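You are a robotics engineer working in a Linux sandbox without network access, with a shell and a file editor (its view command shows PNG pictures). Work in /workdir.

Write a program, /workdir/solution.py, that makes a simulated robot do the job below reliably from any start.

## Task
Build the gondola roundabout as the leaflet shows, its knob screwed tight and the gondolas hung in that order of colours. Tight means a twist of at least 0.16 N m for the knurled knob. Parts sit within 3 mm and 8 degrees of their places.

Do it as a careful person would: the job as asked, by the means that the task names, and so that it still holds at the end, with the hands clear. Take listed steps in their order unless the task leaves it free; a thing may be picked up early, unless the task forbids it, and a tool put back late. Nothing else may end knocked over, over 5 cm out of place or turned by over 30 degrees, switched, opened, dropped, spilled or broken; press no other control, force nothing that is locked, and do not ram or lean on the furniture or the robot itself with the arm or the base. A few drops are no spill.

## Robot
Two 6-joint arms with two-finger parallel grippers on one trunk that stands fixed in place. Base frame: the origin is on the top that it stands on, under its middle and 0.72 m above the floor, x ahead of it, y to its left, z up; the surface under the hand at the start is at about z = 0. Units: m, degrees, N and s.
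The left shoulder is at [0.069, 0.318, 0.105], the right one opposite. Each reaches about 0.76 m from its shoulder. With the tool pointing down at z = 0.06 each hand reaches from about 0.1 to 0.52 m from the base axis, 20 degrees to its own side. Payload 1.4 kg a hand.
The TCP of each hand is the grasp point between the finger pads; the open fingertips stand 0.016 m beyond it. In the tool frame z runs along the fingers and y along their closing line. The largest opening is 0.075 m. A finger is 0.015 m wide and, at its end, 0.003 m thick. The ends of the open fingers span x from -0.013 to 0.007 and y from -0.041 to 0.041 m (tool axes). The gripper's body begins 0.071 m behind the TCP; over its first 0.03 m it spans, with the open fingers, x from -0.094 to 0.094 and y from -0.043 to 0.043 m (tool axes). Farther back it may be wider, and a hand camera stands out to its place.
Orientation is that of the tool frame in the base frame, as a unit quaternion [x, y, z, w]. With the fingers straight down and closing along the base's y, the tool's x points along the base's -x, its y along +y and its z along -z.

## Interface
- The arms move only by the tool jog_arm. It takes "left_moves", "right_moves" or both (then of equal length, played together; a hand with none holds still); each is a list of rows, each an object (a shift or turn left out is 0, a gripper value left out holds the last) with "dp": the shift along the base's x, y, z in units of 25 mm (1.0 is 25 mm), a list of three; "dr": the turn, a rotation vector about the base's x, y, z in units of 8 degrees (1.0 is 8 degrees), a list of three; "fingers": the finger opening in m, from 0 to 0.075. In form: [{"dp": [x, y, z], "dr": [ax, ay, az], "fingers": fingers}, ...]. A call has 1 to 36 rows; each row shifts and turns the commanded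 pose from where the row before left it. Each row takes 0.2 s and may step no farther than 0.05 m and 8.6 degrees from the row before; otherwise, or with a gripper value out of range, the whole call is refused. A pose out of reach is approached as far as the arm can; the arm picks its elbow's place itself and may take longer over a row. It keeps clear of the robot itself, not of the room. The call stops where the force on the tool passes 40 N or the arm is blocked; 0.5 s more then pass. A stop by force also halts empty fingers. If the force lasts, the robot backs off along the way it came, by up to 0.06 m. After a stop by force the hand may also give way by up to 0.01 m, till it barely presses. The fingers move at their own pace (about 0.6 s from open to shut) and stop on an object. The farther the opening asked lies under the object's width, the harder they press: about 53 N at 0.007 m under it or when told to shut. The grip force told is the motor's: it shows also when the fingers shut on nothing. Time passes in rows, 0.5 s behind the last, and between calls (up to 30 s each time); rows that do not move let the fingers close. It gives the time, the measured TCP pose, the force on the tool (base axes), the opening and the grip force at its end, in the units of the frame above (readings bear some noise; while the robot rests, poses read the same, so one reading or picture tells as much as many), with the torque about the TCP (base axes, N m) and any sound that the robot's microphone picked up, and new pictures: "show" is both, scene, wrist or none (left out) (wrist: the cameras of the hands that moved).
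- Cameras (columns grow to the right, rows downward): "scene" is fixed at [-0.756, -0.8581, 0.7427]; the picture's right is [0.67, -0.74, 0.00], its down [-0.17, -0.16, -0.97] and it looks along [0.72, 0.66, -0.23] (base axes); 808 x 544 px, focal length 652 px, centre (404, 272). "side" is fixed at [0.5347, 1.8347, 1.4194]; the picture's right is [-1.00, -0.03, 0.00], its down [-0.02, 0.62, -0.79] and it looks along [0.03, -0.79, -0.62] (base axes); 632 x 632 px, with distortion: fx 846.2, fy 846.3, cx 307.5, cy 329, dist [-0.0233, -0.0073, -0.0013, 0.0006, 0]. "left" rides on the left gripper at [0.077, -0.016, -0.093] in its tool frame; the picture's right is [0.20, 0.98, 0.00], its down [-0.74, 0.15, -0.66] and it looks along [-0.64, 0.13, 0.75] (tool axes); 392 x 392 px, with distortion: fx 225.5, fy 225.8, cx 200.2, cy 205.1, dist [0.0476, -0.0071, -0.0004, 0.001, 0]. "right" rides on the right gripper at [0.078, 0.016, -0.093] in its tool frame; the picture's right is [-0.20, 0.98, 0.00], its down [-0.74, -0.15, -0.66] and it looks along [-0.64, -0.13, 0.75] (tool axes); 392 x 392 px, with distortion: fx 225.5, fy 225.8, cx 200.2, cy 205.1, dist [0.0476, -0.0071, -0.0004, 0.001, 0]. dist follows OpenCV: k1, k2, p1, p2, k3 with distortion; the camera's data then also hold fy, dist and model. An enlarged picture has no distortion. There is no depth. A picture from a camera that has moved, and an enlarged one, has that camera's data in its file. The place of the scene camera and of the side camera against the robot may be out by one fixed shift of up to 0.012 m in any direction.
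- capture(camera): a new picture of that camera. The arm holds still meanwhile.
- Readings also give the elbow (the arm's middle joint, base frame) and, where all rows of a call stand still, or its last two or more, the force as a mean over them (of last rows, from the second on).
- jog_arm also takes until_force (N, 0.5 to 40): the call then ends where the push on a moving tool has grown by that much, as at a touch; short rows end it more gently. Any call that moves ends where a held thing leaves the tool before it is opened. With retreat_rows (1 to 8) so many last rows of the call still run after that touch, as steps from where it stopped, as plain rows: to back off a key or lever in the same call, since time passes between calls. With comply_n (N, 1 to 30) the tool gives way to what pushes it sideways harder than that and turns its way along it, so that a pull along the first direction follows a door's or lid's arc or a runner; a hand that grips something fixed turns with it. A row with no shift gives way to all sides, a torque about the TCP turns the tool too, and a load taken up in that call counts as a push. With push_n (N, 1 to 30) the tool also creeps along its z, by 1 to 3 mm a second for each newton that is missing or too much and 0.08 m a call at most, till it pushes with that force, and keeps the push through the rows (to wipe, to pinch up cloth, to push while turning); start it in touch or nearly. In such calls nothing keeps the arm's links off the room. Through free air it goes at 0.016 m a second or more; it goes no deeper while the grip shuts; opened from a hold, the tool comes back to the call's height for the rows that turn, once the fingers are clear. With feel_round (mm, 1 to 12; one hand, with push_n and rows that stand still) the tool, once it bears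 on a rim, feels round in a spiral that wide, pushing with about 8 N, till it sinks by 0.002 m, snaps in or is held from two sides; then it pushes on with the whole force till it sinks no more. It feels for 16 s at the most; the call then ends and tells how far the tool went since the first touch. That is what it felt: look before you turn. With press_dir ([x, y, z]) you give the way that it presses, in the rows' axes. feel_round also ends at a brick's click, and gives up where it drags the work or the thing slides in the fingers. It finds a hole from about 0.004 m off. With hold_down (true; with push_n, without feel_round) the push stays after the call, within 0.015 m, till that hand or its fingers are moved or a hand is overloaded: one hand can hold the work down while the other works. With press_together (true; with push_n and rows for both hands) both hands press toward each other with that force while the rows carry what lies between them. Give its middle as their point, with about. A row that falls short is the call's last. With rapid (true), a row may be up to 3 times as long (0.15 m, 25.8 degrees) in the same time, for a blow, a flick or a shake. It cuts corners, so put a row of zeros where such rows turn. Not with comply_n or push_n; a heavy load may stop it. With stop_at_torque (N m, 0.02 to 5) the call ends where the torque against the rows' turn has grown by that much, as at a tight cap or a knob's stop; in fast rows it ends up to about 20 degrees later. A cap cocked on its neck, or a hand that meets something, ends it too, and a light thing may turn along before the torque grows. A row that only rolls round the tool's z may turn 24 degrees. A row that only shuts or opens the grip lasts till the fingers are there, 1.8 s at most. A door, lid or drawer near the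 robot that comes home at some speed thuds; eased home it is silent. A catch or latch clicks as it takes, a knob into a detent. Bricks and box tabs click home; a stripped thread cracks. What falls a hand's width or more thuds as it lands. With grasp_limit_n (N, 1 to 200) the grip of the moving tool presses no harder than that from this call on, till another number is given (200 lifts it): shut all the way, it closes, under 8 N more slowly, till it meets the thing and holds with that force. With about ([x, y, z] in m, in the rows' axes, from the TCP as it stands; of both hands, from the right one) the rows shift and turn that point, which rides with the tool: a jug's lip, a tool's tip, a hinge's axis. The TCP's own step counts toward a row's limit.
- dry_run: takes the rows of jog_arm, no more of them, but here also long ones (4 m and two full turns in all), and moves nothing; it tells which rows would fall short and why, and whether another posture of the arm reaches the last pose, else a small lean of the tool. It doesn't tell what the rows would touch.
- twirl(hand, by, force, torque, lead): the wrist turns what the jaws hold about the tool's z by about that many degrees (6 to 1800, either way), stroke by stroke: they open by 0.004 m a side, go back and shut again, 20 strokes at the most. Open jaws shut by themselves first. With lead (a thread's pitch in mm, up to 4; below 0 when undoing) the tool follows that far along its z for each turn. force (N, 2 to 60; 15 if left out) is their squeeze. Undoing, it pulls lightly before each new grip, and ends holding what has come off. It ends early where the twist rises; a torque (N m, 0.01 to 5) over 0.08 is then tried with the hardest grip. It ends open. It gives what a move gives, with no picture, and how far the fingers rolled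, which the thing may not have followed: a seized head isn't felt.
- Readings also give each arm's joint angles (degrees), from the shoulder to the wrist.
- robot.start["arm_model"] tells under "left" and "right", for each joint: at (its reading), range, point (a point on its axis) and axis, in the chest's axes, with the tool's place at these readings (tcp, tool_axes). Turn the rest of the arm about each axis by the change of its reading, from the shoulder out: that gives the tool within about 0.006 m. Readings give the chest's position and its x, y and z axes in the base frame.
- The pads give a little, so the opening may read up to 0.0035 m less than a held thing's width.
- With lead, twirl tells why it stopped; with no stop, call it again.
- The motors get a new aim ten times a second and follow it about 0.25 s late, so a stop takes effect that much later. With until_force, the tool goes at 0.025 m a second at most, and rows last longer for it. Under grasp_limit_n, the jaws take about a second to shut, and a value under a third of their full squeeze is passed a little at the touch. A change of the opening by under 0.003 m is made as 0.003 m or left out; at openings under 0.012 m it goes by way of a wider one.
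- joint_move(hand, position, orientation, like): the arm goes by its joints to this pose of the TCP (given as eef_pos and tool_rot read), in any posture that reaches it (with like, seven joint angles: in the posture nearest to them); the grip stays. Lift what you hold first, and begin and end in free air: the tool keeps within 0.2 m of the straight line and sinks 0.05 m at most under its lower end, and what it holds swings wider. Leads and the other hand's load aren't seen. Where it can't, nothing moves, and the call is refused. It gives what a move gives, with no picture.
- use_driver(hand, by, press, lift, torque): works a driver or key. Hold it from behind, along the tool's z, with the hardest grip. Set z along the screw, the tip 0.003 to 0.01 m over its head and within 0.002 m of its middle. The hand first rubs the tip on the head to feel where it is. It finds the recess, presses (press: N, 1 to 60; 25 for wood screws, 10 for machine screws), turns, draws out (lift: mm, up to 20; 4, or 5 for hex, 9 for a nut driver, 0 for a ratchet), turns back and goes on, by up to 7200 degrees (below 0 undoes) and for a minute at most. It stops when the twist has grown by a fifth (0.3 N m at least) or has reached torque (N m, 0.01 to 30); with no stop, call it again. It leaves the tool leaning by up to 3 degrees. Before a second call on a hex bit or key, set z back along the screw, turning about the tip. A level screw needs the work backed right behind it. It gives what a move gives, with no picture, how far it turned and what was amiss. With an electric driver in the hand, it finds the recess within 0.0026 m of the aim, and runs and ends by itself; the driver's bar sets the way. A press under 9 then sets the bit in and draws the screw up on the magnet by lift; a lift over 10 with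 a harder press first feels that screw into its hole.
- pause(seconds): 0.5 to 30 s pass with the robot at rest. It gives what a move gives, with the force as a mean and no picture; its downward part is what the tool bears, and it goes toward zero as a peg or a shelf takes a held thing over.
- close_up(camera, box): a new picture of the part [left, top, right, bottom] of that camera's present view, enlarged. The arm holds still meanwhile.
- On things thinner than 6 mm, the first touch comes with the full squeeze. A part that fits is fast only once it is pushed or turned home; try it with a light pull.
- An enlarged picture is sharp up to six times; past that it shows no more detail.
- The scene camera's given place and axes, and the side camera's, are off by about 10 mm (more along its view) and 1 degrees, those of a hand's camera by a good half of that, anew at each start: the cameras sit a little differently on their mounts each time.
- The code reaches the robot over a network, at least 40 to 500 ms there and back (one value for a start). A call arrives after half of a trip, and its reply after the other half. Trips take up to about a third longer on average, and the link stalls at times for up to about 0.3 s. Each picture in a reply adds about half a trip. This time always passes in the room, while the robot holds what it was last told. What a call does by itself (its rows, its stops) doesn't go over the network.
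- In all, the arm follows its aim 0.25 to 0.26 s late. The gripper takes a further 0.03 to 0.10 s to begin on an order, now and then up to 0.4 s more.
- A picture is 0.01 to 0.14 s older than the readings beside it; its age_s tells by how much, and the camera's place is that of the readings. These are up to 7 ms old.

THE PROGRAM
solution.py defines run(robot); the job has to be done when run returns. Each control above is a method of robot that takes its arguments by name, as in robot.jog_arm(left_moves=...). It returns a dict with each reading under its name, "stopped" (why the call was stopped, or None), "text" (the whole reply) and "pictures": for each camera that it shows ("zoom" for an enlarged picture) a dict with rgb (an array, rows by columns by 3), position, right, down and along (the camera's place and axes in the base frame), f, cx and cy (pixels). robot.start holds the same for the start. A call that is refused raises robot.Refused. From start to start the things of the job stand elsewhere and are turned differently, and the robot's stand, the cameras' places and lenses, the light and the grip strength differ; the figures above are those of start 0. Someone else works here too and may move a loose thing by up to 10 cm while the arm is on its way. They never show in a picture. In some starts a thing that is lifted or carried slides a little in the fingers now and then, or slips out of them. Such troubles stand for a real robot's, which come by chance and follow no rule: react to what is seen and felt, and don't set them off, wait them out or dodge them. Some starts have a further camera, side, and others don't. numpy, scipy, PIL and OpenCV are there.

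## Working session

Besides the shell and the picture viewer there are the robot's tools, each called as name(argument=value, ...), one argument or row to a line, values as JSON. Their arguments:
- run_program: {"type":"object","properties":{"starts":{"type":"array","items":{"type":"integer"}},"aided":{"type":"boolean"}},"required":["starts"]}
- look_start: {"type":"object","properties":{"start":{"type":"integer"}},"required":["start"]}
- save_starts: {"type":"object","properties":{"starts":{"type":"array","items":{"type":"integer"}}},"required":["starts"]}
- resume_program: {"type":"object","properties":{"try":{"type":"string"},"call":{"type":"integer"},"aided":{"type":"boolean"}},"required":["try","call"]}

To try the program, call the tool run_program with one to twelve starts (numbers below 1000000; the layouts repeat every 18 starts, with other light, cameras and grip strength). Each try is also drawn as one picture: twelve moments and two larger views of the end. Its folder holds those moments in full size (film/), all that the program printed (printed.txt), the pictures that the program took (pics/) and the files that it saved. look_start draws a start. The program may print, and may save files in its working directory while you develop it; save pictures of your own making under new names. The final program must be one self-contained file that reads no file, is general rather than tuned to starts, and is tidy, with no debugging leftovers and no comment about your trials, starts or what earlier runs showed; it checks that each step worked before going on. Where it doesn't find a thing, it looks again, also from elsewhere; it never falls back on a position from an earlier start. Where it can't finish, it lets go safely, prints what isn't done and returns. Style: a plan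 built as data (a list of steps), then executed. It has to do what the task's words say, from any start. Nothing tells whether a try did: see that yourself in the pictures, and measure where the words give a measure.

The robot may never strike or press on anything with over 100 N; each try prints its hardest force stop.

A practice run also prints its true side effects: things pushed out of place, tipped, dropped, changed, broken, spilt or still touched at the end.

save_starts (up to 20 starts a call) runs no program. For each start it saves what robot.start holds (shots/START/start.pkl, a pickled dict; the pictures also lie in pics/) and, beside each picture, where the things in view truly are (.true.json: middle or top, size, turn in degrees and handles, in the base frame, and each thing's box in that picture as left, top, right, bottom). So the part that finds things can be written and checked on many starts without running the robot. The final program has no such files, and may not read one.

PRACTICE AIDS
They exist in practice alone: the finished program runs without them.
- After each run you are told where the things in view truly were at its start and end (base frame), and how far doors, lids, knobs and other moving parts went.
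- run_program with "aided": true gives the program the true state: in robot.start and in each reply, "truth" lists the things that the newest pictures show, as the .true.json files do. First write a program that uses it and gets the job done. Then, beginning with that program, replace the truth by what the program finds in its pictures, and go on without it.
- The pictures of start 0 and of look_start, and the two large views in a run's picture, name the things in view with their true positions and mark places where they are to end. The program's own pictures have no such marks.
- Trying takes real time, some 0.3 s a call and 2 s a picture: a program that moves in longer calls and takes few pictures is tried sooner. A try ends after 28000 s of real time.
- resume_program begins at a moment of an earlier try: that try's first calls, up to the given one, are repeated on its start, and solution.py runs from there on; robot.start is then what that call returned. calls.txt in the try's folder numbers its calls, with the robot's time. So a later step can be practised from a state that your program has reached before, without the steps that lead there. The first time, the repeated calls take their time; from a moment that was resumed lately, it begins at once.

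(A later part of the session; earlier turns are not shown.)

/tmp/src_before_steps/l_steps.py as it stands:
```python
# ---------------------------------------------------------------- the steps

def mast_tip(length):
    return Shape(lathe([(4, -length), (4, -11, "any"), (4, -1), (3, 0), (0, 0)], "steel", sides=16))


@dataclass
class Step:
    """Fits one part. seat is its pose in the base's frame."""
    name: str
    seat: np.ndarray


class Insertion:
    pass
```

```bash
cd /workdir && cat src/k_handling.py src/l_steps.py
```

```text
# ---------------------------------------------------------------- taking, carrying and leaving a part

FULL_GRIP, LIGHT_GRIP = 200, 8


def variants(shape, pose, spins, tip):
    """The pose spun about its middle by each of these angles, both upright and tipped to all sides."""
    tips = [pose_of((0, 0, 0), rotvec) for rotvec in [(0, 0, 0), *(tip * heading(np.arange(0, 360, 60)))]]
    turns = (tips @ turn(2, np.array(spins)[:, None])).reshape(-1, 4, 4)
    return upright(apply(pose, shape.middle), bearing(pose[:3, 0])) @ turns @ shift(-shape.middle)


def wobbled(shape, pose):
    return variants(shape, pose, np.arange(-18, 19, 3), 3)


def sight(arm, thing):
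    """Makes sure that a thing is about where it should be. Returns its pose as this arm sees it."""
    shape, others, pose = thing.kind.shape, arm.room.shapes([thing]), thing.pose
    view = arm.look(thing.middle, shape.reach + 0.015)
    off, ray = slide_across(view, shape, [pose], 12 * MM, others)[1][0], unit(thing.middle - view.pose[:3, 3])
    off -= ray * np.dot(off * ray, (1, 1, 5)) / np.dot(ray * ray, (1, 1, 5))    # rather aside than higher or lower
    spread = (MM, MM, 0.4 * MM) + ((2, 2, 4) if thing.on else (0.5, 0.5, 4))
    found = fit([view], shape, shift(off) @ pose, spread, others, tolerance=1.5 * MM, count=400)
    debug("sight", thing.name, found.score, found.edges, found.colour, found.shown, dmm(pose, found.pose))  # dev
    keep("sight " + thing.name, (view, pose, found.pose))  # dev
    if found.score < LIKELY:
        raise Trouble(f"the {thing.name} is not where it should be")
    return found.pose


def take(carry):
    part, arm, station = carry.part, carry.arm, carry.start
    opening = opening_for(arm, part.pose @ carry.tool_in_part, carry.width, [part])
    arm.set_fingers(opening)
    arm.go(arm.kin.joints(shift(station.empty) @ part.pose @ carry.tool_in_part))
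    part.pose, arm.way_in = sight(arm, part), [arm.tool]
    tool = part.pose @ carry.tool_in_part
    if opening < carry.width + 2 * GAPES[0]:
        arm.line(shift(0.6 * station.empty) @ tool, 0.04)
        arm.settle(shift(0.6 * station.empty) @ tool, gauge=np.diag([1, 1, 0.3]) / (1.5 * MM))
    arm.line(tool, 0.04)
    debug("down", dmm(tool, arm.tool), opening)  # dev
    arm.settle(tool)
    arm.set_fingers(0.0, grasp_limit_n=FULL_GRIP)
    debug("gripped", arm.opening, carry.width, arm.reply[arm.side + "_gripper_force"], dmm(tool, arm.tool))  # dev
    if not 0.75 * carry.width - 2.5 * MM < arm.opening < carry.width + 4 * MM:
        arm.set_fingers(opening)
        raise Trouble(f"the fingers did not close on the {part.name}")
    in_tool = inverse(arm.tool) @ part.pose
    in_tool[1, 3] -= apply(in_tool @ carry.tool_in_part, PINCH)[1]    # the fingers centre it
    arm.load, arm.load_in_tool, arm.way_in = part, in_tool, station.way_in(arm.tool)
    part.pose = part.on = None
    arm.back_out()


def deliver(arm, station):
    """Brings the held part to the start of its way into a station. Returns the station, turned as suits the arm."""
    spins = turn(2, np.arange(0, 360, arm.load.kind.shape.period or 5))
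    tools = station.pose @ spins @ inverse(arm.load_in_tool)
    costs = strain(arm, tools, station, arm.opening, [], least_gap=0.5 * MM)
    if np.isinf(costs.min()):
        raise Trouble(f"the {arm.load.name} cannot be brought there as it is held")
    arm.go(arm.kin.joints(shift(station.laden) @ tools[costs.argmin()]))
    return replace(station, pose=station.pose @ spins[costs.argmin()])


def let_go(arm, pose, refuge, on=None):
    """Leaves the held part, which comes to rest in this pose, and withdraws the tool to refuge."""
    arm.relax()
    arm.set_fingers(opening_for(arm, arm.tool, arm.opening + MM, []), grasp_limit_n=FULL_GRIP)
    arm.load.pose, arm.load.on = pose, on
    arm.load, arm.way_in = None, [refuge]
    arm.back_out()


def set_down(arm, station):
    tool, arm.way_in = station.pose @ inverse(arm.load_in_tool), [arm.tool]
    arm.line(raised(tool, -2 * MM), 0.03, partly=True)
    debug("set down", dmm(tool, arm.tool), arm.reply[arm.side + "_contact_force"])  # dev
    let_go(arm, moved(station.pose, difference(tool, arm.tool)[0] * (1, 1, 0)), shift(station.empty) @ arm.tool)


def put_away(arm):
    """Sets down whatever the arm holds on any free spot: so that it rests well, or else just as it is held."""
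    chooser, kind, held = Chooser(arm.room, [arm], arm.load), arm.load.kind, arm.tool @ arm.load_in_tool
    spots, skin = list(chooser.free_spots(10)), apply(held, kind.balls[:, :3])
    bottom = np.r_[skin.mean(0)[:2], skin[:, 2].min()]
    for station in ([relay for spot in spots for relay in chooser.relays(spot)]
                    + [table_station(kind, shift(spot - bottom) @ held) for spot in spots]):
        with suppress(Trouble):
            if arm.load:
                set_down(arm, deliver(arm, station))
    if arm.load:
        raise Trouble(f"the {arm.load.name} could not be set down")


def fetch(arms, part, goal):
    """Brings a part to the start of its way into the goal. Returns the arm that holds it, and the goal as turned."""
    for _ in range(7):
        carry = next_carry(arms[0].room, arms, part, goal)
        take(carry)
        station = deliver(carry.arm, carry.end)
        if carry.end is goal:
            return carry.arm, station
        set_down(carry.arm, station)
    raise Trouble(f"the {part.name} could not be brought to its place")


@dataclass
class Landmark:
    """What a part is measured against."""
    shape: Shape
    pose: np.ndarray
    owner: Thing
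    focus: tuple = (0, 0, 0.012)    # the middle and the radius of what the cameras are to show
    radius: float = 0.045

    def align(self, views, others):
        """Shifts the cameras of these pictures till they show it in its place. Returns its pose, which may have wobbled."""
        poses = wobbled(self.shape, self.pose) if self.owner.kind.wobbles else [self.pose]
        scores, shifts = zip(*(slide_across(view, self.shape, poses, 9 * MM, others) for view in views))
        best = np.sum(scores, 0).argmax()
        for view, off in zip(views, shifts):
            view.pose = moved(view.pose, -off[best])
        return poses[best]

    def fit_with(self, views, own_pose, shape, pose, others):
        """The fits of a shape that is about at this pose, and of the landmark. The cameras are shifted to suit them."""
        loose = self.owner.kind.wobbles
        spreads = [[4 * MM] * 3 + [6] * 3, [1e-6] * 3 + [2 if loose else 1e-3] * 3]
        return fit_together(views, (shape, self.shape), (pose, own_pose), spreads, others, (1 + loose) * MM)

    def note(self, room, pose):
        room.move(self.owner, pose @ inverse(self.pose) @ self.owner.pose)
        self.pose = pose


class Watch:
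    """Both hands' cameras on a landmark, beside which one hand holds a part."""

    def __init__(self, arm, station, landmark):
        self.arm, self.part, self.mark = arm, arm.load, landmark
        self.attitude, self.quality = turn(2, bearing((inverse(landmark.pose) @ station.pose)[:3, 0])), np.inf
        focus = apply(landmark.pose, landmark.focus)
        own = unit((focus - arm.kin.camera(arm.q)[:3, 3]) * (1, 1, 0))
        steepest = 7.5 / self.part.kind.radius    # the slope from which the part hides what is under it

        def dislike(rays):
            slope = -unit(rays)[:, 2]
            return (4 * np.abs(norm(rays) - 0.2) + 2 * (unit(rays * (1, 1, 0)) @ own + 0.25) ** 2
                    + 3 * (slope - 0.2) ** 2 + np.clip(6 * (slope - steepest), 0, 0.6))

        postures = arm.kin.joints(shift(station.way) @ station.pose @ inverse(arm.load_in_tool))
        if not arm.other.face([focus], landmark.radius, dislike, ignore=[landmark.owner], avoid=postures):
            raise Trouble(f"the {arm.other.side} hand cannot see the place")

    def fit(self, views, afresh):
        """The fits of the part and of the landmark, and the pictures with their cameras shifted to suit them."""
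        arm, mark, shape = self.arm, self.mark, self.part.kind.shape
        views, others = [copy.copy(view) for view in views], arm.room.shapes([mark.owner])
        pose, mark_pose = arm.tool @ arm.load_in_tool, mark.pose
        if afresh:
            mark_pose = mark.align(views, [(shape, pose), *others])
            tool = views[-1].pose @ inverse(arm.kin.camera_in_tool)
            swings = tool @ shift(PINCH) @ turn(1, np.arange(-20, 21, 4)) @ shift(-PINCH) @ arm.load_in_tool
            slips = level_shifts(10 * MM, 0.6 * MM) @ tool[:3, [0, 2, 1]].T
            pose = best_slide(views, shape, swings, slips, [(mark.shape, mark_pose), *others], blur=3)[1]
        return *mark.fit_with(views, mark_pose, shape, pose, others), views

    def measure(self, point=(0, 0, 0)):
        """Where a point of the held part is in the landmark's frame. Each arm's model is shifted to agree."""
        arm, mark = self.arm, self.mark
        views = [looker.look(apply(mark.pose, mark.focus), mark.radius) for looker in (arm.other, arm)]
        fits = [self.fit(views, afresh=False)]
        if fits[0][0].score * fits[0][1].score < 0.8 * self.quality:
            fits.append(self.fit(views, afresh=True))
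        keep("measure " + self.part.name, (views, arm.tool, arm.load_in_tool, mark, max(fits, key=lambda some: some[0].score * some[1].score)))  # dev
        found, beside, views = max(fits, key=lambda some: some[0].score * some[1].score)
        debug("measure", [(round(float(a.score), 2), round(float(b.score), 2)) for a, b, _ in fits], dmm(arm.tool @ arm.load_in_tool, found.pose), [((v.pose - v.kin.camera(v.q))[:3, 3] / MM).round(1).tolist() for v in views], difference(mark.pose, beside.pose)[1].round(1))  # dev
        if min(found.score, beside.score) < 0.75 * LIKELY:
            raise Trouble(f"the {self.part.name} and its place are not both to be seen")
        self.quality = found.score * beside.score
        for view in views:
            view.kin.stand = moved(view.kin.stand, (view.pose - view.kin.camera(view.q))[:3, 3])
        mark.note(arm.room, beside.pose)
        arm.load_in_tool = inverse(arm.tool) @ found.pose
        return apply(inverse(mark.pose) @ found.pose, point)

    def tool_for(self, foot):
        """The tool's pose when the part stands straight with its foot here in the landmark's frame."""
        return self.mark.pose @ shift(foot) @ self.attitude @ inverse(self.arm.load_in_tool)

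    def line_up(self, foot, allowed, point=np.zeros(3), guided=False):
        """Brings the part's foot there, till a point of it is off by less than allowed along the landmark's axes.

        A guided part runs in a slot, so it is neither turned nor moved along the landmark's y.
        """
        arm = self.arm
        for leeway in np.linspace(0.8, 1.7, 10).clip(1):
            miss = (self.measure(point) - foot - point) * (1, not guided, 1)
            goal = moved(arm.tool, -self.mark.pose[:3, :3] @ miss) if guided else self.tool_for(foot)
            skew = norm(difference(arm.tool, goal)[1])
            debug("  miss", miss / MM, skew)  # dev
            if norm(miss / allowed) < leeway and skew < (3 if self.part.kind.steady else 2) * leeway:
                return
            if norm(miss) > 3 * MM or skew > 2:
                arm.line(goal, 0.025)
            arm.settle(goal, apply(arm.load_in_tool, point), 1.6 * (self.mark.pose[:3, :3] / allowed).T)
        raise Trouble(f"the {self.part.name} could not be lined up")


def views_round(arms, part, mark):
    """Pictures of a fitted part from two sides."""
    views, focus = [], apply(mark.pose, mark.focus)

    def dislike(rays):
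        return (4 * np.abs(norm(rays) - 0.12 - 1.3 * mark.radius) + 2 * (unit(rays)[:, 2] + 0.3) ** 2
                + 2 * sum((unit(rays) @ unit(focus - view.pose[:3, 3])) ** 4 for view in views))

    for arm in arms * 2:
        if len(views) < 2 and arm.face([part.middle, focus], 0.6 * mark.radius, dislike, ignore=[part, arm.room.base]):
            views.append(arm.look(focus, mark.radius))
    if len(views) < 2:
        raise Trouble(f"the {part.name} cannot be looked at")
    return views


def measure_fitted(views, room, part, mark):
    """The fits of a part that should be at its pose, and of what carries it."""
    kind, others = part.kind, room.shapes([part, part.on])
    mark_pose = mark.align(views, [(kind.shape, part.pose), *others])
    poses = wobbled(kind.shape, part.pose) if kind.wobbles else variants(kind.shape, part.pose, [0], kind.play)
    shifts = np.concatenate([level_shifts(7 * MM, MM) + UP * up for up in np.arange(-4, 7) * MM])
    pose = best_slide(views, kind.shape, poses, shifts, [(mark.shape, mark_pose), *others], blur=2)[1]
    return mark.fit_with(views, mark_pose, kind.shape, pose, others)


def inspect(arms, part):
    """Measures where a part is on what carries it. Tells whether it is seen there at all."""
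    room, carrier = arms[0].room, part.on
    middle = apply(inverse(carrier.pose), part.middle)
    rise = middle[2] - carrier.kind.height * MM
    mark = Landmark(carrier.kind.shape, carrier.pose, carrier, middle - UP * rise / 2, abs(rise) / 2 + min(part.kind.shape.reach, 0.04) + 0.035)
    views = views_round(arms, part, mark)
    keep("inspect " + part.name, (views, mark, part.pose))  # dev
    found, beside = measure_fitted(views, room, part, mark)
    debug("inspect", part.name, found.score, beside.edges, beside.shown, difference(mark.pose, beside.pose)[1].round(1))  # dev
    seen = found.score > LIKELY and beside.edges > LIKELY
    if seen:
        mark.note(room, beside.pose)
        part.pose = found.pose
    return seen


# ---------------------------------------------------------------- the kinds of step (their lengths in mm)

def free_stretch(arm, tools, part):
    """The postures for these tool poses, as far as the arm can follow them and still open its fingers."""
    q = arm.kin.joints(tools)
    able = (arm.kin.slack(q) > 1.5) & (np.abs(q[:, 4]) < 78)
    free = arm.clearance(np.nan_to_num(q), hand_balls(arm.kin, arm.opening + 2 * GAPES[-1]), [part]) > MM
    return q[np.cumprod(able & free, dtype=bool)]


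@dataclass
class Step:
    """Fits a part, unless it is fitted already, and makes sure that it sits well."""
    name: str

    attempts, essential = 7, True

    def do(self, room, arms):
        part = room.things[self.name]
        loose = part.pose is not None and not part.on    # one that was not found may have slipped into its place
        for _ in range(3):
            last = self.fit(room, arms, part) if loose else arms[0]
            if self.sits_well(room, [last.other, last], part):
                return
            loose = part.kind.play > 0
        raise Trouble(f"the {part.name} does not sit well")

    def sits_well(self, room, arms, part):
        """Before it says no, it looks once more from elsewhere."""
        (carrier, seat), middle = self.place(room), shift(part.kind.shape.middle)
        for _ in range(2):
            part.on, part.pose = carrier, carrier.pose @ seat
            seen = inspect(arms, part)
            by, rotvec = difference(carrier.pose @ seat @ middle, part.pose @ middle)
            debug("  off", by / MM, rotvec)  # dev
            if seen and norm(by) < 2.8 * MM and norm(rotvec[:2 if part.kind.wobbles else 3]) < 6.5:
                return True
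            for arm in arms:
                arm.shunned.append(arm.q)
        if not seen:
            part.pose = part.on = None
            raise Trouble(f"the {part.name} is not in its place")
        return False

    def fit(self, room, arms, part):
        """Returns the arm that did it."""
        mark, goal = self.target(room)
        arm, goal = fetch(arms, part, goal)
        for tries_left in (3, 2, 1, 0):
            try:
                arm.way_in = [arm.tool]
                self.put_in(arm, Watch(arm, goal, mark))
                return arm
            except Trouble as trouble:
                debug("RETRY", trouble)  # dev
                if not (arm.load and tries_left):
                    raise
                print(f"{self}: {trouble}")
                arm.back_out()
                arm.other.shunned.append(arm.other.q)


@dataclass
class Recheck:
    """Makes sure that a part which later steps may have shaken still sits well, and fits it anew if not."""
    step: Step

    attempts, essential = 3, False

    def do(self, room, arms):
        self.step.do(room, arms)


class Insertion(Step):
    """A part that goes straight down into its place."""

    def target(self, room):
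        mark, seat = self.landmark(room), room.base.pose @ self.place(room)[1]
        depth = mark.pose[2, 3] - seat[2, 3]
        above = UP * (min(depth, 36 * MM) + 18 * MM)
        return mark, Station(raised(seat, max(depth - 36 * MM, 0)), above, above)

    def put_in(self, arm, watch):
        seat = arm.room.base.pose @ self.place(arm.room)[1]
        watch.line_up(UP * 4.5 * MM, np.array([0.8, 0.8, 3.5]) * MM)
        heights = np.linspace(self.enter(arm, watch), seat[2, 3] - watch.mark.pose[2, 3] - MM, 60)
        way = free_stretch(arm, watch.tool_for(np.outer(heights, UP)), arm.load)
        if len(way):
            arm.line(arm.kin.tool(way[-1]), 0.03, partly=True)
        debug("low", dmm(seat, arm.tool @ arm.load_in_tool), *F(arm))  # dev
        self.secure(arm, seat)
        let_go(arm, seat, watch.tool_for(UP * 18 * MM), arm.room.base)

    def enter(self, arm, watch):
        """Lowers the part a little, and makes sure that it has gone in. Returns the height of its foot."""
        foot = apply(inverse(watch.mark.pose) @ arm.tool, arm.load_in_tool[:3, 3])
        for beyond in (6 * MM, 9 * MM):
            arm.line(raised(arm.tool, -foot[2] - beyond), 0.015)
            foot = watch.measure()
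            debug("entered", foot / MM, *F(arm))  # dev
            if foot[2] < -2.2 * MM and norm(foot[:2]) < 4 * MM:
                return foot[2]
        raise Trouble(f"the {self.name} does not go in")

    def secure(self, arm, seat):
        """What is left to do before the part is let go."""


@dataclass
class Plug(Insertion):
    socket: str

    def place(self, room):
        x, y, _ = SOCKETS[self.socket]
        return room.base, shift(np.array([x * SOCKET_OFFSET, y * SOCKET_OFFSET, PLATE_TOP - SOCKET_DEPTH]) * MM)

    def landmark(self, room):
        shape = Shape(lathe([(12.95, 0.2), (5.3, 0.2, "white"), (4.35, -0.8)], SOCKETS[self.socket][2]))
        return Landmark(shape, raised(room.base.pose @ self.place(room)[1], SOCKET_DEPTH * MM), room.base)


@dataclass
class SlideOnMast(Insertion):
    height: float
    yaw: float = 0

    def place(self, room):
        return room.base, upright(UP * self.height * MM, self.yaw)

    def landmark(self, room):
        bare = np.clip(MAST_TOP - self.height, 12, 30)
        shape = Shape(lathe([(4, -bare), (4, -11, "any"), (4, -1), (3, 0), (0, 0)], "steel", sides=16))
        return Landmark(shape, raised(room.base.pose, MAST_TOP * MM), room.base)


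def spin_of(arm, tool_in_part):
    return bearing((arm.tool @ inverse(tool_in_part))[:3, 0])


def screw(arm, knob, centre, tool_in_knob, degrees, **options):
    """Turns the tool clockwise round the knob, by as many of these degrees as it can. Tells whether nothing stopped it."""
    spins = spin_of(arm, tool_in_knob) - degrees * eased(int(abs(degrees) / 6) + 2)
    way = free_stretch(arm, upright(centre, spins) @ tool_in_knob, knob)
    return len(way) == 0 or arm.glide(way, **options)


@dataclass
class StartOnThread(SlideOnMast):

    def enter(self, arm, watch):
        """In a light grip the thread can draw the knob straight without shaking the base."""
        arm.set_fingers(0.0, grasp_limit_n=LIGHT_GRIP)
        return super().enter(arm, watch)

    def secure(self, arm, seat):
        screw(arm, arm.load, seat[:3, 3] - UP * 3 * MM, inverse(arm.load_in_tool), 50, stop_at_torque=0.25)


@dataclass
class Tighten(Step):
    height: float
    twist: float

    def place(self, room):
        return room.base, shift(UP * self.height * MM)

    def do(self, room, arms):
        knob = room.things[self.name]
        height = self.height * MM if knob.pose is None else knob.pose[2, 3] - room.base.pose[2, 3]
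        knob.on, knob.pose = room.base, raised(room.base.pose, height)
        chooser = Chooser(room, arms, knob)
        costs = chooser.final_costs(Station(knob.pose, UP * 0.025, UP * 0.025)) + 0.3 * np.abs(TILTS - 42)[:, None]
        number, *grasp = np.unravel_index(costs.argmin(), costs.shape)
        arm, tool_in_knob = arms[number], raised(chooser.tools[tuple(grasp)], 1.5 * MM)
        arm.set_fingers(2 * (knob.kind.radius * MM + GAPES[0]))
        arm.go(arm.kin.joints(raised(knob.pose @ tool_in_knob, 0.025)))
        arm.way_in = [arm.tool]
        self.wind(arm, knob, tool_in_knob)
        arm.back_out()
        if not self.sits_well(room, [arm.other, arm], knob):
            raise Trouble(f"the {knob.name} is not down on the wheel")

    def wind(self, arm, knob, tool_in_knob):
        """Screws the knob down stroke by stroke. The grip is such that the pads slip before the thread suffers."""
        gape, grip, idle = arm.opening, 32, [0.06]
        middle, centre = spin_of(arm, tool_in_knob), sight(arm, knob)[:3, 3]
        arm.line(upright(centre, middle) @ tool_in_knob, 0.04)
        for _ in range(45):
            screw(arm, knob, centre, tool_in_knob, wrap(spin_of(arm, tool_in_knob) - middle) - 52)
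            arm.regain_aim()
            centre = sight(arm, knob)[:3, 3]
            knob.pose = raised(knob.pose, centre[2] - knob.pose[2, 3])
            arm.settle(upright(centre, spin_of(arm, tool_in_knob)) @ tool_in_knob, gauge=np.eye(3) / (2 * MM))
            arm.set_fingers(0.0, grasp_limit_n=grip)
            try:
                screw(arm, knob, centre, tool_in_knob, 5)    # takes up the joints' friction, which would read as twist
                free = screw(arm, knob, centre, tool_in_knob, 95, stop_at_torque=0.22)
                debug("stroke", free, (knob.pose[2, 3] - arm.room.base.pose[2, 3]) / MM, spin_of(arm, tool_in_knob) - middle, *F(arm))  # dev
                if free and arm.torque[2] < np.median(idle) + 0.12:
                    idle.append(arm.torque[2])
                    continue
                for _ in range(5):
                    screw(arm, knob, centre, tool_in_knob, 3.5, rest=3)
                    debug("wring", *F(arm), np.median(idle), arm.reply[arm.side + "_gripper_force"])  # dev
                    if arm.torque[2] - np.median(idle) > 1.6 * self.twist:
                        return
                grip = min(grip + 4, 44)
            finally:
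                arm.set_fingers(gape)
        raise Trouble(f"the {knob.name} does not get tight")


@dataclass
class Hang(Step):
    fork: int   # counted clockwise

    SEAT = np.array([76.3, 0, -52]) * MM
    ROD, HEAD, LIFT, OUT = UP * 49 * MM, UP * 60 * MM, UP * 8 * MM, np.array([MM, 0, 0])

    def place(self, room):
        return room.things["wheel"], turn(2, -60 * self.fork) @ shift(self.SEAT)

    def target(self, room):
        wheel = room.things["wheel"]
        fork = wheel.pose @ turn(2, -60 * self.fork)
        return (Landmark(wheel.kind.shape, fork, wheel, (0.075, 0, -0.005), 0.068),
                Station(fork @ shift(self.SEAT), fork[:3, :3] @ (36 * self.OUT + self.LIFT), UP * 0.025, give=6 * MM))

    def put_in(self, arm, watch):
        over_seat = self.SEAT + self.LIFT + 0.4 * self.OUT
        watch.line_up(over_seat + 22 * self.OUT, np.array([2.2, 0.8, 2]) * MM, self.ROD)
        arm.way_in.append(arm.tool)
        miss = self.enter(arm, watch, over_seat)
        arm.line(moved(arm.tool, watch.mark.pose[:3, :3] @ (miss * (-1, -0.5, -1))), 0.015)
        watch.line_up(over_seat - UP * MM, np.array([1.1, 1.5, 2.5]) * MM, self.HEAD, guided=True)
        arm.way_in.append(arm.tool)
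        arm.line(moved(arm.tool, UP * MM - self.LIFT), 0.015)
        watch.line_up(self.SEAT, np.array([2.4, 1.5, 2.4]) * MM, self.HEAD, guided=True)
        let_go(arm, watch.mark.pose @ shift(self.SEAT), raised(arm.tool, 0.025), watch.mark.owner)

    def enter(self, arm, watch, over_seat):
        """Moves the rod in between the prongs, and makes sure of it. Returns how far it still is from over its seat."""
        miss = 22 * self.OUT
        for _ in range(2):
            arm.line(moved(arm.tool, watch.mark.pose[:3, 0] * (11 * MM - miss[0])), 0.015)
            miss = watch.measure(self.ROD) - self.ROD - over_seat
            debug("entered", miss / MM, *F(arm))  # dev
            if miss[0] < 15 * MM and abs(miss[1]) < 3 * MM:
                return miss
        raise Trouble(f"the {self.name} does not go into its fork")


# ---------------------------------------------------------------- the job

PEGS = [
    Plug("blue flag", socket="near right"),
    Plug("red flag", socket="near left"),
    Plug("fir 1", socket="far right"),
    Plug("fir 2", socket="far left"),
]
STACK = [
    SlideOnMast("house", height=21),
    SlideOnMast("roof", height=51),
    SlideOnMast("long sleeve", height=73),
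    SlideOnMast("short sleeve", height=109),
    SlideOnMast("ring", height=133),
    SlideOnMast("wheel", height=142, yaw=-90),
    StartOnThread("knob", height=174.5),
    Tighten("knob", height=167.5, twist=0.16),
]
GONDOLAS = [
    Hang("blue gondola", fork=0),
    Hang("yellow gondola", fork=1),
    Hang("red gondola", fork=2),
    Hang("purple gondola", fork=3),
    Hang("orange gondola", fork=4),
    Hang("green gondola", fork=5),
]
PLAN = [*PEGS, *STACK, *map(Recheck, PEGS), *GONDOLAS, *map(Recheck, PEGS + GONDOLAS[:-1])]


class Builder:

    def __init__(self, robot):
        self.room = Room(dict.fromkeys(step.name for step in PLAN if step.essential))
        self.arms = [Arm(robot, self.room, side) for side in ("left", "right")]
        self.arms[0].other, self.arms[1].other = self.arms[::-1]
        self.surveyor = Surveyor(self.room, self.arms)

    def clear_hands(self):
        """Withdraws both hands, sets down what they hold, and sends them home."""
        for arm in self.arms:
            with suppress(Trouble):
                arm.back_out()
            arm.way_in = []
            arm.kin.set_calibration(arm.kin.calibration)
        for arm in self.arms:
            if arm.load:
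                put_away(arm)
        for arm in self.arms:
            arm.go(arm.home)
            arm.set_fingers(0.0)

    def carry_out(self, step):
        """Tells whether the step could be done. After a failure it clears the hands and takes stock."""
        for arm in self.arms:
            arm.shunned = []
            arm.kin.set_calibration(arm.kin.calibration)
        for attempt in range(step.attempts):
            try:
                debug("=====", step, attempt)  # dev
                keep("step", self)  # dev
                if attempt:
                    self.clear_hands()
                    self.surveyor.take_stock()
                step.do(self.room, self.arms)
                return True
            except Trouble as trouble:
                debug("TROUBLE", trouble)  # dev
                print(f"{step}: {trouble}")
                for arm in self.arms:
                    arm.shunned.append(arm.q)
        return False

    def build(self, plan):
        """Yields the steps of the plan as they are done."""
        self.surveyor.survey()
        for step in plan:
            if self.carry_out(step):
                yield step
            elif step.essential:
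                raise Trouble(f"{step} failed {step.attempts} times")


def run(robot):
    robot = _begin(robot)  # dev
    builder, to_do = Builder(robot), list(PLAN)
    try:
        for step in builder.build(PLAN):
            to_do.remove(step)
    except (Trouble, robot.Refused) as trouble:
        print(f"Giving up: {trouble}")
    for _ in range(2):
        with suppress(Trouble, robot.Refused):
            builder.clear_hands()
            break
    print("\n".join(f"Not done: {step}" for step in to_do) or "The roundabout is built.")
    keep("end", builder)  # dev
```

```bash
cd /workdir && cat src/j_grasps.py && cat dev/t24.py && cat dev/lg.sh
```

```text
# ---------------------------------------------------------------- choosing how to hold a part

GAPES = np.array([5.5, 4.2, 3]) * MM   # how far each open finger may stand off a part
TILTS, SPINS = np.arange(-150, 151, 6), np.arange(0, 360, 15)
EXTRA_CARRY = 4.0                      # what setting a part down on the way costs


@dataclass(eq=False)
class Station:
    """A pose at which a part is taken or left."""
    pose: np.ndarray
    laden: np.ndarray   # the shift from there at which the hand, with the part, is in free air
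    empty: np.ndarray   # the same for the hand alone
    give: float = 0.0   # how far what carries the part there yields to the fingertips

    @property
    def way(self):
        return np.r_[[self.empty], np.linspace(self.laden, 0, 4)]

    def way_in(self, tool):
        """The laden tool comes in level, if at all, and then goes down to this pose."""
        return [shift(self.laden) @ tool] + [raised(tool, self.laden[2])] * bool(self.laden[:2].any())


def table_station(kind, pose):
    """A part on the table is reached from straight above."""
    rise = 0.055 if lean(pose) < 45 and kind.height - kind.grips[0][0] > 20 else 0.04
    return Station(pose, UP * rise, UP * rise)


@lru_cache(None)
def grasps_of(kind):
    """By grip, tilt and spin: the tool in the part's frame, the part's width, and whether the hand fits there."""
    heights, widths = np.transpose(kind.grips) * MM
    tools = raised(pointing(SPINS, TILTS[:, None]) @ shift(-PINCH), heights[:, None, None])
    widths = widths[:, None, None] + np.zeros(tools.shape[:3])
    fits = np.ones(widths.shape, bool)
    if kind.shape.period == 180:    # a flag is held by the faces or by the edges of its cloth
        widths[0][:, SPINS % 180 == 90] = FLAG_THICKNESS * MM
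        fits[..., SPINS % 90 > 0] = False
    if kind.shape.period == 60:     # the camera is to look down between the wheel's spokes
        fits[..., SPINS % 60 != 30] = False
    for grip, (_, width) in enumerate(kind.grips):
        finger = FINGER_BALLS + (0, width * MM / 2 + 2 * MM, 0, 0)
        hand = np.r_[HAND_BALLS, LEFT_CAMERA_BALLS, finger, finger * (1, -1, 1, 1)]
        fits[grip] &= gaps_to([kind.solids], placed(tools[grip], hand)).min(-1) > 1.5 * MM
        if heights[grip] > (kind.height - 4) * MM:
            fits[grip, np.abs(TILTS) > 72] = False
    return tools, widths, fits


def strain(arm, tools, station, width, ignore, least_gap=2 * MM):
    """How awkward it is to bring the tool to each of these poses at a station; infinite if it cannot be done."""
    q, hand = arm.kin.joints(shift(station.way)[:, None] @ tools), hand_balls(arm.kin, width + 2 * GAPES[-1])
    hand[hand[:, 3] < 4 * MM, 3] -= station.give
    slack, costs = arm.kin.slack(q).min(0), np.full(len(tools), np.inf)
    for batch in batches(np.flatnonzero((slack > 2) & (np.abs(q[..., 4]).max(0) < 76)), 200):
        batch = batch[arm.clearance(q[-1, batch], hand, ignore, alone=True) > least_gap]
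        for some in batches(batch, 60):
            gap = arm.clearance(q[:, some], hand, ignore, alone=True).min(0).clip(least_gap)
            costs[some] = np.where(gap > least_gap, 8 * MM / gap + (9 * MM / gap) ** 2, np.inf)
    return costs + np.nan_to_num(5 / slack.clip(1) + (q[-1, :, 4] / 55) ** 2 + (q[-1, :, 5] / 150) ** 2
                                 + 5 * arm.aversion(q).max(0))


def opening_for(arm, tool, width, ignore):
    """How wide to open round a part here, so that the fingers clear both the part and what stands round it."""
    q = arm.kin.joints(raised(tool, np.array([0, 0.01, 0.02])))
    gaps = [arm.clearance(np.where(np.isnan(q), arm.q, q), hand_balls(arm.kin, width + 2 * gape), ignore).min() for gape in GAPES]
    return width + 2 * GAPES[np.argmax(np.minimum(gaps, GAPES) + 0.5 * GAPES)]


@dataclass
class Carry:
    """An arm takes a part at one station and brings it to another."""
    part: Thing
    arm: Arm
    tool_in_part: np.ndarray
    width: float
    start: Station
    end: Station
    cost: float


class Chooser:
    """Plans how a part gets to its goal: at once, or set down and taken anew on the way."""

    def __init__(self, room, arms, part, ignore=()):
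        self.room, self.arms, self.part, self.kind, self.ignore = room, arms, part, part.kind, [part, *ignore]
        self.tools, self.widths, self.fits = grasps_of(part.kind)

    def costs(self, station):
        """By arm, grip, tilt and spin: how awkward that grasp is at this station."""
        tools = station.pose @ self.tools
        slant = np.abs(tools[..., 2, 1])                    # of the line between the pads
        thinnest = 8.5 * MM * (lean(station.pose) < 45)     # a peg's stem can be got at only while it lies
        costs = np.full((len(self.arms),) + self.widths.shape, np.inf)
        for own, arm in zip(costs, self.arms):
            for width in np.unique(self.widths[self.widths > thinnest]):
                some = self.fits & (slant < 0.45) & (self.widths == width)
                own[some] = strain(arm, tools[some], station, width, self.ignore)
        costs[:, 1:] += 0.7
        return costs + 10 * slant ** 2

    def with_symmetry(self, costs):
        """A part may be left in any pose that looks the same, so each grasp costs as little as the best of its like."""
        like = (SPINS[:, None] - SPINS) % (self.kind.shape.period or 1) == 0
        return np.where(like, costs[..., None, :], np.inf).min(-1)

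    def free_spots(self, count):
        """Level, roomy places for setting the part down, near the middle of the table first."""
        radius, round_about = max(self.kind.shape.reach, 0.03), heading(np.arange(0, 360, 30))
        places = grid(np.arange(0.16, 0.45, 0.01), np.arange(-0.35, 0.6, 0.01), 0.0)
        under, beside = (self.room.level(places[:, None] + round_about * r) for r in (min(radius + 0.012, 0.055), radius + 0.012))
        places[:, 2] = under.min(1).clip(0, TRAY_TOP * MM)
        space = np.min([solid.distances(places + UP * 0.015) for group in self.room.obstacles([self.part]) for solid in group], 0)
        worth = np.minimum(space - radius, 0.05) - 0.15 * norm(places - (0.26, 0.02, 0)) + places[:, 2]
        worth[(np.maximum(under, beside).max(1) > places[:, 2]) | (space < 0.92 * radius + 0.006)] = -np.inf
        for _ in range(count):
            if np.isfinite(worth.max()):
                spot = places[worth.argmax()]
                worth[norm(places - spot) < 0.09] = -np.inf
                yield spot

    def relays(self, spot):
        """The stations at which the part could rest on this spot, the safest first."""
        kind = self.kind
        poses = list(upright(spot, np.arange(0, kind.shape.period or 1, max(kind.shape.period // 4, 1))))
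        if kind.lying and (self.part.pose is None or lean(self.part.pose) > 45 or not kind.steady):
            lying = raised(turn(2, np.arange(0, 360, 30)) @ turn(1, kind.lying[0]), kind.lying[1] * MM)
            poses += list(shift(spot - apply(lying, kind.shape.middle) * (1, 1, 0)) @ lying)
        return sorted((table_station(kind, pose) for pose in poses
                       if gaps_to(self.room.obstacles([self.part]), placed(pose, kind.balls)).min() > 6 * MM), key=self.toll)

    def toll(self, relay):
        """What it costs to set the part down there: a peg that is stood on the table may topple."""
        return EXTRA_CARRY * (1 if self.kind.steady or lean(relay.pose) > 45 else 8)

    def final_costs(self, goal):
        """The costs at the goal, where a part is held by its upper end and the nearer arm is the steadier one."""
        costs, reaches = self.costs(goal), np.array([norm(goal.pose[:3, 3] - arm.kin.foot) for arm in self.arms])
        costs[:, [height < 0.4 * self.kind.height for height, _ in self.kind.grips]] = np.inf
        return costs + 40 * (reaches - reaches.min())[:, None, None, None]

    def best(self, start, plans):
        """The cheapest carry; plans holds the costs of all grasps for each station that it may end at."""
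        end = min(plans, key=lambda station: plans[station].min())
        number, *grasp = np.unravel_index(plans[end].argmin(), plans[end].shape)
        debug("carry", self.part.name, self.arms[number].side, "grip", grasp[0], "tilt", TILTS[grasp[1]], "cost", plans[end].min(), self.costs(start)[(number, *grasp)], (end.pose[:3, 3], end.pose[:3, 2]))  # dev
        return Carry(self.part, self.arms[number], self.tools[tuple(grasp)], self.widths[tuple(grasp)], start, end, plans[end].min())

    def first_carry(self, goal):
        """The first carry of the best plan. A part that sits badly in its place is taken out the way it came in."""
        start = replace(goal, pose=self.part.pose) if self.part.on else table_station(self.kind, self.part.pose)
        first, last = self.costs(start), self.with_symmetry(self.final_costs(goal))
        plans, takes = {goal: first + last}, {}
        for spot, detours in zip(self.free_spots(5), (1.5, 3, 6, 15, 30)):
            enough = first.min() + last.min() + detours * EXTRA_CARRY
            if min(total.min() for total in plans.values()) <= enough:
                break
            takes.update({relay: self.costs(relay) for relay in self.relays(spot)})
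            leaves = {relay: self.with_symmetry(costs) + self.toll(relay) for relay, costs in takes.items()}
            onward = np.min([last] + [leaves[relay] + (takes[relay] + last).min() for relay in takes], 0)
            plans.update({relay: first + leaves[relay] + (takes[relay] + onward).min() for relay in takes})
        return self.best(start, plans)

    def carry_aside(self):
        start = table_station(self.kind, self.part.pose)
        first, relays = self.costs(start), [relay for spot in self.free_spots(2) for relay in self.relays(spot)]
        plans = {relay: first + self.with_symmetry(self.costs(relay)) + self.toll(relay) for relay in relays}
        return self.best(start, plans or {start: first + np.inf})


def next_carry(room, arms, part, goal):
    """What to carry next so as to bring a part to its goal: the part, or a loose neighbour that is in the way."""
    def distance(other):
        return min(norm(other.middle - part.middle), norm(other.middle - goal.pose[:3, 3]))

    def cost_without(others):
        return Chooser(room, arms, part, others).first_carry(goal).cost + 1.5 * EXTRA_CARRY * len(others)

    carry = Chooser(room, arms, part).first_carry(goal)
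    near = [other for other in room.parts if other is not part and other.pose is not None and not other.on and distance(other) < 0.2]
    if near and carry.cost > 6 * EXTRA_CARRY:
        cost = cost_without(near)
        for other in sorted(near, key=distance, reverse=True):
            fewer = [one for one in near if one is not other]
            if cost - 1.5 * EXTRA_CARRY * len(fewer) < carry.cost:
                cost, near = min((cost, near), (cost_without(fewer), fewer), key=lambda choice: choice[0])
        if cost < carry.cost:
            asides = [Chooser(room, arms, other).carry_aside() for other in near]
            carry = min([carry, *asides], key=lambda one: one.cost)
    if np.isinf(carry.cost):
        raise Trouble(f"no way to hold the {part.name} was found")
    return carry


# t24.py pkl... : draw sight / measure pickles
from lib import *
ims=[]
for p in sys.argv[1:]:
    p=glob.glob('/workdir/runs/'+p+'*.pkl');p=[x for x in p if 'step' not in x][0];o=load(p);name=p.split('/')[-1][:-4].split('_',2)[2].replace('_',' ').rstrip(' 12');sh=KINDS[name].shape
    if 'sight' in p:
        v,pose,f=o;ims.append(draw(v,[(sh,f)],1))
    else:
        views,tool,lit,mark,(found,beside,vs)=o
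        for v in vs: ims.append(draw(v,[(sh,found.pose),(mark.shape,beside.pose)],1,300))
S=int(os.environ.get('S',480));ims=[cv2.resize(i,(S,S),interpolation=cv2.INTER_AREA) for i in ims];W=int(os.environ.get('W',3))
while len(ims)%W and len(ims)>W: ims.append(ims[0]*0)
cv2.imwrite('m.png',np.vstack([np.hstack(ims[i:i+W]) for i in range(0,len(ims),W)])[...,::-1])
#!/bin/bash
# lg.sh run lo hi : log lines
awk -v lo=$2 -v hi=$3 '{n=substr($1,2)+0} n>=lo&&n<=hi' /workdir/runs/$1/log.txt | grep -av "regain\|TRUTH\|NOTE head\|joints allow" | cut -c1-${4:-200}
```

```bash
cd /workdir/dev && ./lg.sh 038_start22 380 510 190 | head -80; ls ../runs/038_start22/ | grep long_sleeve | tr '\n' ' '; S=330 W=4 python t24.py 038_start22/k0402 038_start22/k0448 038_start22/k0499
```

```text
[382 t867 c50] sight long sleeve 0.686 0.686 1.0 1.373 [-0.06, 0.13, -0.16] mm [-0.42, 0.35, 0.0] deg
[383 t870 c50] down [1.98, -0.13, -0.05] mm [0.05, -0.71, 0.15] deg 0.035
[384 t872 c50] gripped 0.022 0.024 50.3 [1.01, 0.09, -0.69] mm [-0.14, -0.27, 0.22] deg
[393 t892 c50] measure [(0.73, 0.16), (0.59, 0.41)] [2.5, -2.44, -0.67] mm [0.53, 0.28, -1.44] deg [[-2.4, 1.9, -0.8], [2.6, -2.7, -0.6]] [ 0.  0. -0.]
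[393 t892 c50]   miss [ 3.426 -0.218 12.13 ] 1.967
[398 t899 c51] measure [(0.56, 0.46)] [2.08, 0.54, 0.04] mm [0.03, -0.09, -1.4] deg [[0.0, 0.0, -0.0], [2.1, 0.4, -0.3]] [ 0.  0. -0.]
[398 t899 c51]   miss [1.89  0.436 0.327] 1.682
[402 t904 c51] measure [(0.55, 0.48)] [0.19, 1.0, -0.17] mm [0.05, 0.17, 1.02] deg [[0.0, -0.0, 0.0], [0.6, 1.0, -0.1]] [ 0.  0. -0.]
[402 t904 c51]   miss [0.343 1.169 0.624] 1.039
[405 t907 c51] measure [(0.54, 0.48)] [0.38, 0.86, 0.05] mm [-0.05, -0.02, 0.27] deg [[0.0, -0.0, 0.0], [0.3, 0.7, -0.0]] [ 0.  0. -0.]
[405 t907 c51]   miss [0.62  1.038 0.901] 0.814
[408 t910 c51] measure [(0.58, 0.47)] [0.82, -0.41, -0.05] mm [-0.1, 0.04, -0.87] deg [[0.0, -0.0, 0.0], [0.8, -0.3, -0.1]] [ 0.  0. -0.]
[408 t910 c51]   miss [ 0.732 -0.678  1.728] 1.802
[413 t916 c51] measure [(0.58, 0.49)] [-0.21, 0.09, -0.02] mm [0.08, -0.07, 0.81] deg [[-0.0, 0.0, 0.0], [-0.4, 0.1, 0.1]] [ 0.  0. -0.]
[413 t916 c51]   miss [-0.118  0.504  1.081] 0.989
[416 t920 c51] measure [(0.61, 0.58)] [-0.04, 0.13, 0.09] mm [-0.03, -0.07, -0.89] deg [[0.0, -0.0, 0.0], [-0.1, 0.1, 0.0]] [ 0.  0. -0.]
[416 t920 c51] entered [-0.32  -0.43  -1.386] [0.42, 0.87, 2.85] [0.04, 0.03, 0.03]
[419 t923 c51] measure [(0.59, 0.6)] [0.73, 1.84, -0.24] mm [0.03, 0.14, 0.79] deg [[-0.0, -0.0, 0.0], [0.9, 1.8, -0.1]] [ 0.  0. -0.]
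[419 t923 c51] entered [ 1.522 -0.311 -1.628] [0.16, 1.21, 3.52] [0.05, 0.02, 0.01]
[419 t923 c51] RETRY the long sleeve does not go in
[424 t932 c52] measure [(0.55, 0.2), (0.38, 0.56)] [2.35, -3.79, -6.57] mm [0.68, 0.25, -0.28] deg [[2.8, 0.6, -0.3], [3.5, -4.2, -0.8]] [ 0. -0.  0.]
[424 t932 c52]   miss [ 3.282 -0.923  5.265] 2.561
[427 t936 c52] measure [(0.38, 0.63)] [1.85, -0.42, 0.51] mm [-0.12, -0.25, 0.27] deg [[0.0, 0.2, -1.3], [1.6, 0.1, -0.2]] [-0. -0.  0.]
[427 t936 c52]   miss [ 2.01  -0.348 -0.265] 0.349
[430 t938 c52] measure [(0.46, 0.54)] [2.36, 0.2, 1.81] mm [-0.04, 0.01, -0.83] deg [[-0.0, 0.0, -0.0], [1.7, -0.1, -0.3]] [-0. -0.  0.]
[430 t938 c52]   miss [2.454 0.102 0.95 ] 0.962
[433 t942 c52] measure [(0.61, 0.56)] [2.26, 0.09, 1.83] mm [-0.46, -0.04, 0.38] deg [[0.0, -0.0, 0.0], [2.1, 0.1, -0.3]] [-0. -0.  0.]
[433 t942 c52]   miss [2.458 0.289 3.158] 0.988
[438 t948 c52] measure [(0.57, 0.55)] [2.3, 0.01, 0.31] mm [-0.1, 0.01, 0.62] deg [[-0.0, 0.0, -0.0], [2.2, 0.1, -0.3]] [-0. -0.  0.]
[438 t948 c52]   miss [2.564 0.11  0.688] 0.532
[444 t956 c52] measure [(0.56, 0.61)] [1.33, 0.03, -0.46] mm [0.02, -0.02, -0.17] deg [[0.0, -0.0, 0.0], [1.3, -0.0, -0.2]] [-0. -0.  0.]
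[444 t956 c52]   miss [ 1.658  0.284 -1.638] 0.826
[448 t960 c52] measure [(0.53, 0.62)] [1.98, 0.2, -0.22] mm [-0.05, -0.04, -0.43] deg [[-0.0, -0.0, 0.0], [1.7, 0.2, -0.3]] [-0. -0.  0.]
[448 t960 c52]   miss [ 1.84   0.607 -1.065] 1.373
[451 t963 c52] measure [(0.61, 0.62)] [1.84, 0.45, -0.52] mm [0.02, 0.1, -0.38] deg [[0.0, 0.0, 0.0], [2.1, 0.3, -0.4]] [-0. -0.  0.]
[451 t963 c52]   miss [ 1.557  0.405 -0.838] 1.982
[454 t966 c52] measure [(0.55, 0.62)] [2.19, 0.06, -0.64] mm [0.04, -0.06, 0.66] deg [[-0.0, 0.0, -0.1], [2.3, 0.2, -0.4]] [-0. -0.  0.]
[454 t966 c52]   miss [ 1.932 -0.083 -0.677] 1.628
[458 t971 c53] measure [(0.55, 0.56)] [2.14, 0.27, 0.13] mm [0.04, -0.04, 0.23] deg [[0.0, -0.0, 0.0], [2.0, 0.2, -0.3]] [-0. -0.  0.]
[458 t971 c53]   miss [2.141 0.305 0.242] 1.669
[462 t978 c53] RETRY the long sleeve could not be lined up
[467 t985 c53] measure [(0.56, 0.52), (0.43, 0.55)] [-0.58, 0.25, -0.89] mm [0.08, 0.22, -0.1] deg [[-1.3, -0.1, -0.1], [-0.3, -0.0, 0.0]] [-0. -0.  0.]
[467 t985 c53]   miss [-0.34   2.092 10.112] 1.826
[473 t994 c53] measure [(0.53, 0.57)] [1.67, 0.14, 0.59] mm [-0.09, -0.17, -0.45] deg [[-0.0, 0.0, -0.0], [1.5, 0.2, -0.2]] [-0. -0.  0.]
[473 t994 c53]   miss [2.007 0.049 0.194] 0.892
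[477 t998 c53] measure [(0.57, 0.54)] [2.15, 0.08, 1.24] mm [0.12, -0.28, 0.16] deg [[0.0, 0.0, -0.0], [2.1, 0.2, -0.3]] [-0. -0.  0.]
[477 t998 c53]   miss [2.178 0.376 1.44 ] 0.52
[481 t1003 c54] measure [(0.43, 0.56), (0.43, 0.56)] [2.35, 0.71, 0.6] mm [0.11, -0.18, 1.59] deg [[0.0, -0.0, 0.0], [2.1, 0.5, -0.3]] [-0. -0.  0.]
[481 t1003 c54]   miss [2.406 0.635 1.443] 1.164
[484 t1006 c54] measure [(0.42, 0.57)] [2.56, 0.28, 0.76] mm [0.22, -0.46, -1.47] deg [[-0.0, -0.0, 0.0], [2.5, 0.3, -0.4]] [-0. -0.  0.]
[484 t1006 c54]   miss [2.313 0.486 1.559] 1.424
[490 t1014 c54] measure [(0.38, 0.57)] [2.7, 0.35, 0.53] mm [0.09, -0.19, -0.69] deg [[-0.0, 0.0, -0.0], [2.4, 0.4, -0.4]] [-0. -0.  0.]
[490 t1014 c54]   miss [2.562 0.679 1.432] 1.966
[494 t1018 c54] measure [(0.4, 0.71)] [1.84, 0.16, -1.77] mm [-0.1, 0.14, -0.93] deg [[-0.0, -0.0, 0.0], [2.3, 0.2, -0.4]] [-0. -0.  0.]
[494 t1018 c54]   miss [ 1.662  0.458 -3.237] 1.352
[499 t1025 c54] measure [(0.39, 0.63)] [2.13, 0.46, -1.02] mm [-0.19, 0.36, 0.51] deg [[-0.0, 0.0, -0.0], [2.1, 0.5, -0.3]] [-0. -0.  0.]
[499 t1025 c54]   miss [ 2.012  0.516 -1.351] 0.738
[502 t1028 c54] measure [(0.48, 0.63)] [1.63, 0.63, -1.16] mm [-0.09, 0.37, 2.22] deg [[-0.0, 0.0, -0.0], [1.6, 0.7, -0.2]] [-0. -0.  0.]
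[502 t1028 c54]   miss [ 1.922  0.307 -1.827] 2.348
[508 t1036 c54] measure [(0.53, 0.61)] [1.59, 0.02, -1.55] mm [-0.19, 0.16, -1.02] deg [[-0.0, 0.0, -0.0], [2.1, 0.2, -0.3]] [-0. -0.  0.]
[508 t1036 c54]   miss [ 1.71   0.414 -2.516] 0.957
k0382_sight_long_sleeve.pkl k0393_measure_long_sleeve.pkl k0398_measure_long_sleeve.pkl k0402_measure_long_sleeve.pkl k0405_measure_long_sleeve.pkl k0408_measure_long_sleeve.pkl k0413_measure_long_sleeve.pkl k0416_measure_long_sleeve.pkl k0419_measure_long_sleeve.pkl k0424_measure_long_sleeve.pkl k0427_measure_long_sleeve.pkl k0430_measure_long_sleeve.pkl k0433_measure_long_sleeve.pkl k0438_measure_long_sleeve.pkl k0444_measure_long_sleeve.pkl k0448_measure_long_sleeve.pkl k0451_measure_long_sleeve.pkl k0454_measure_long_sleeve.pkl k0458_measure_long_sleeve.pkl k0467_measure_long_sleeve.pkl k0473_measure_long_sleeve.pkl k0477_measure_long_sleeve.pkl k0481_measure_long_sleeve.pkl k0484_measure_long_sleeve.pkl k0490_measure_long_sleeve.pkl k0494_measure_long_sleeve.pkl k0499_measure_long_sleeve.pkl k0502_measure_long_sleeve.pkl k0508_measure_long_sleeve.pkl k0516_measure_long_sleeve.pkl k0521_measure_long_sleeve.pkl k0526_measure_long_sleeve.pkl k0532_measure_long_sleeve.pkl k0535_measure_long_sleeve.pkl k0538_measure_long_sleeve.pkl k0541_measure_long_sleeve.pkl k0546_measure_long_sleeve.pkl k0552_measure_long_sleeve.pkl k0560_measure_long_sleeve.pkl k0643_sight_long_sleeve.pkl k0655_measure_long_sleeve.pkl k0658_measure_long_sleeve.pkl k0661_measure_long_sleeve.pkl k0672_inspect_long_sleeve.pkl 
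```

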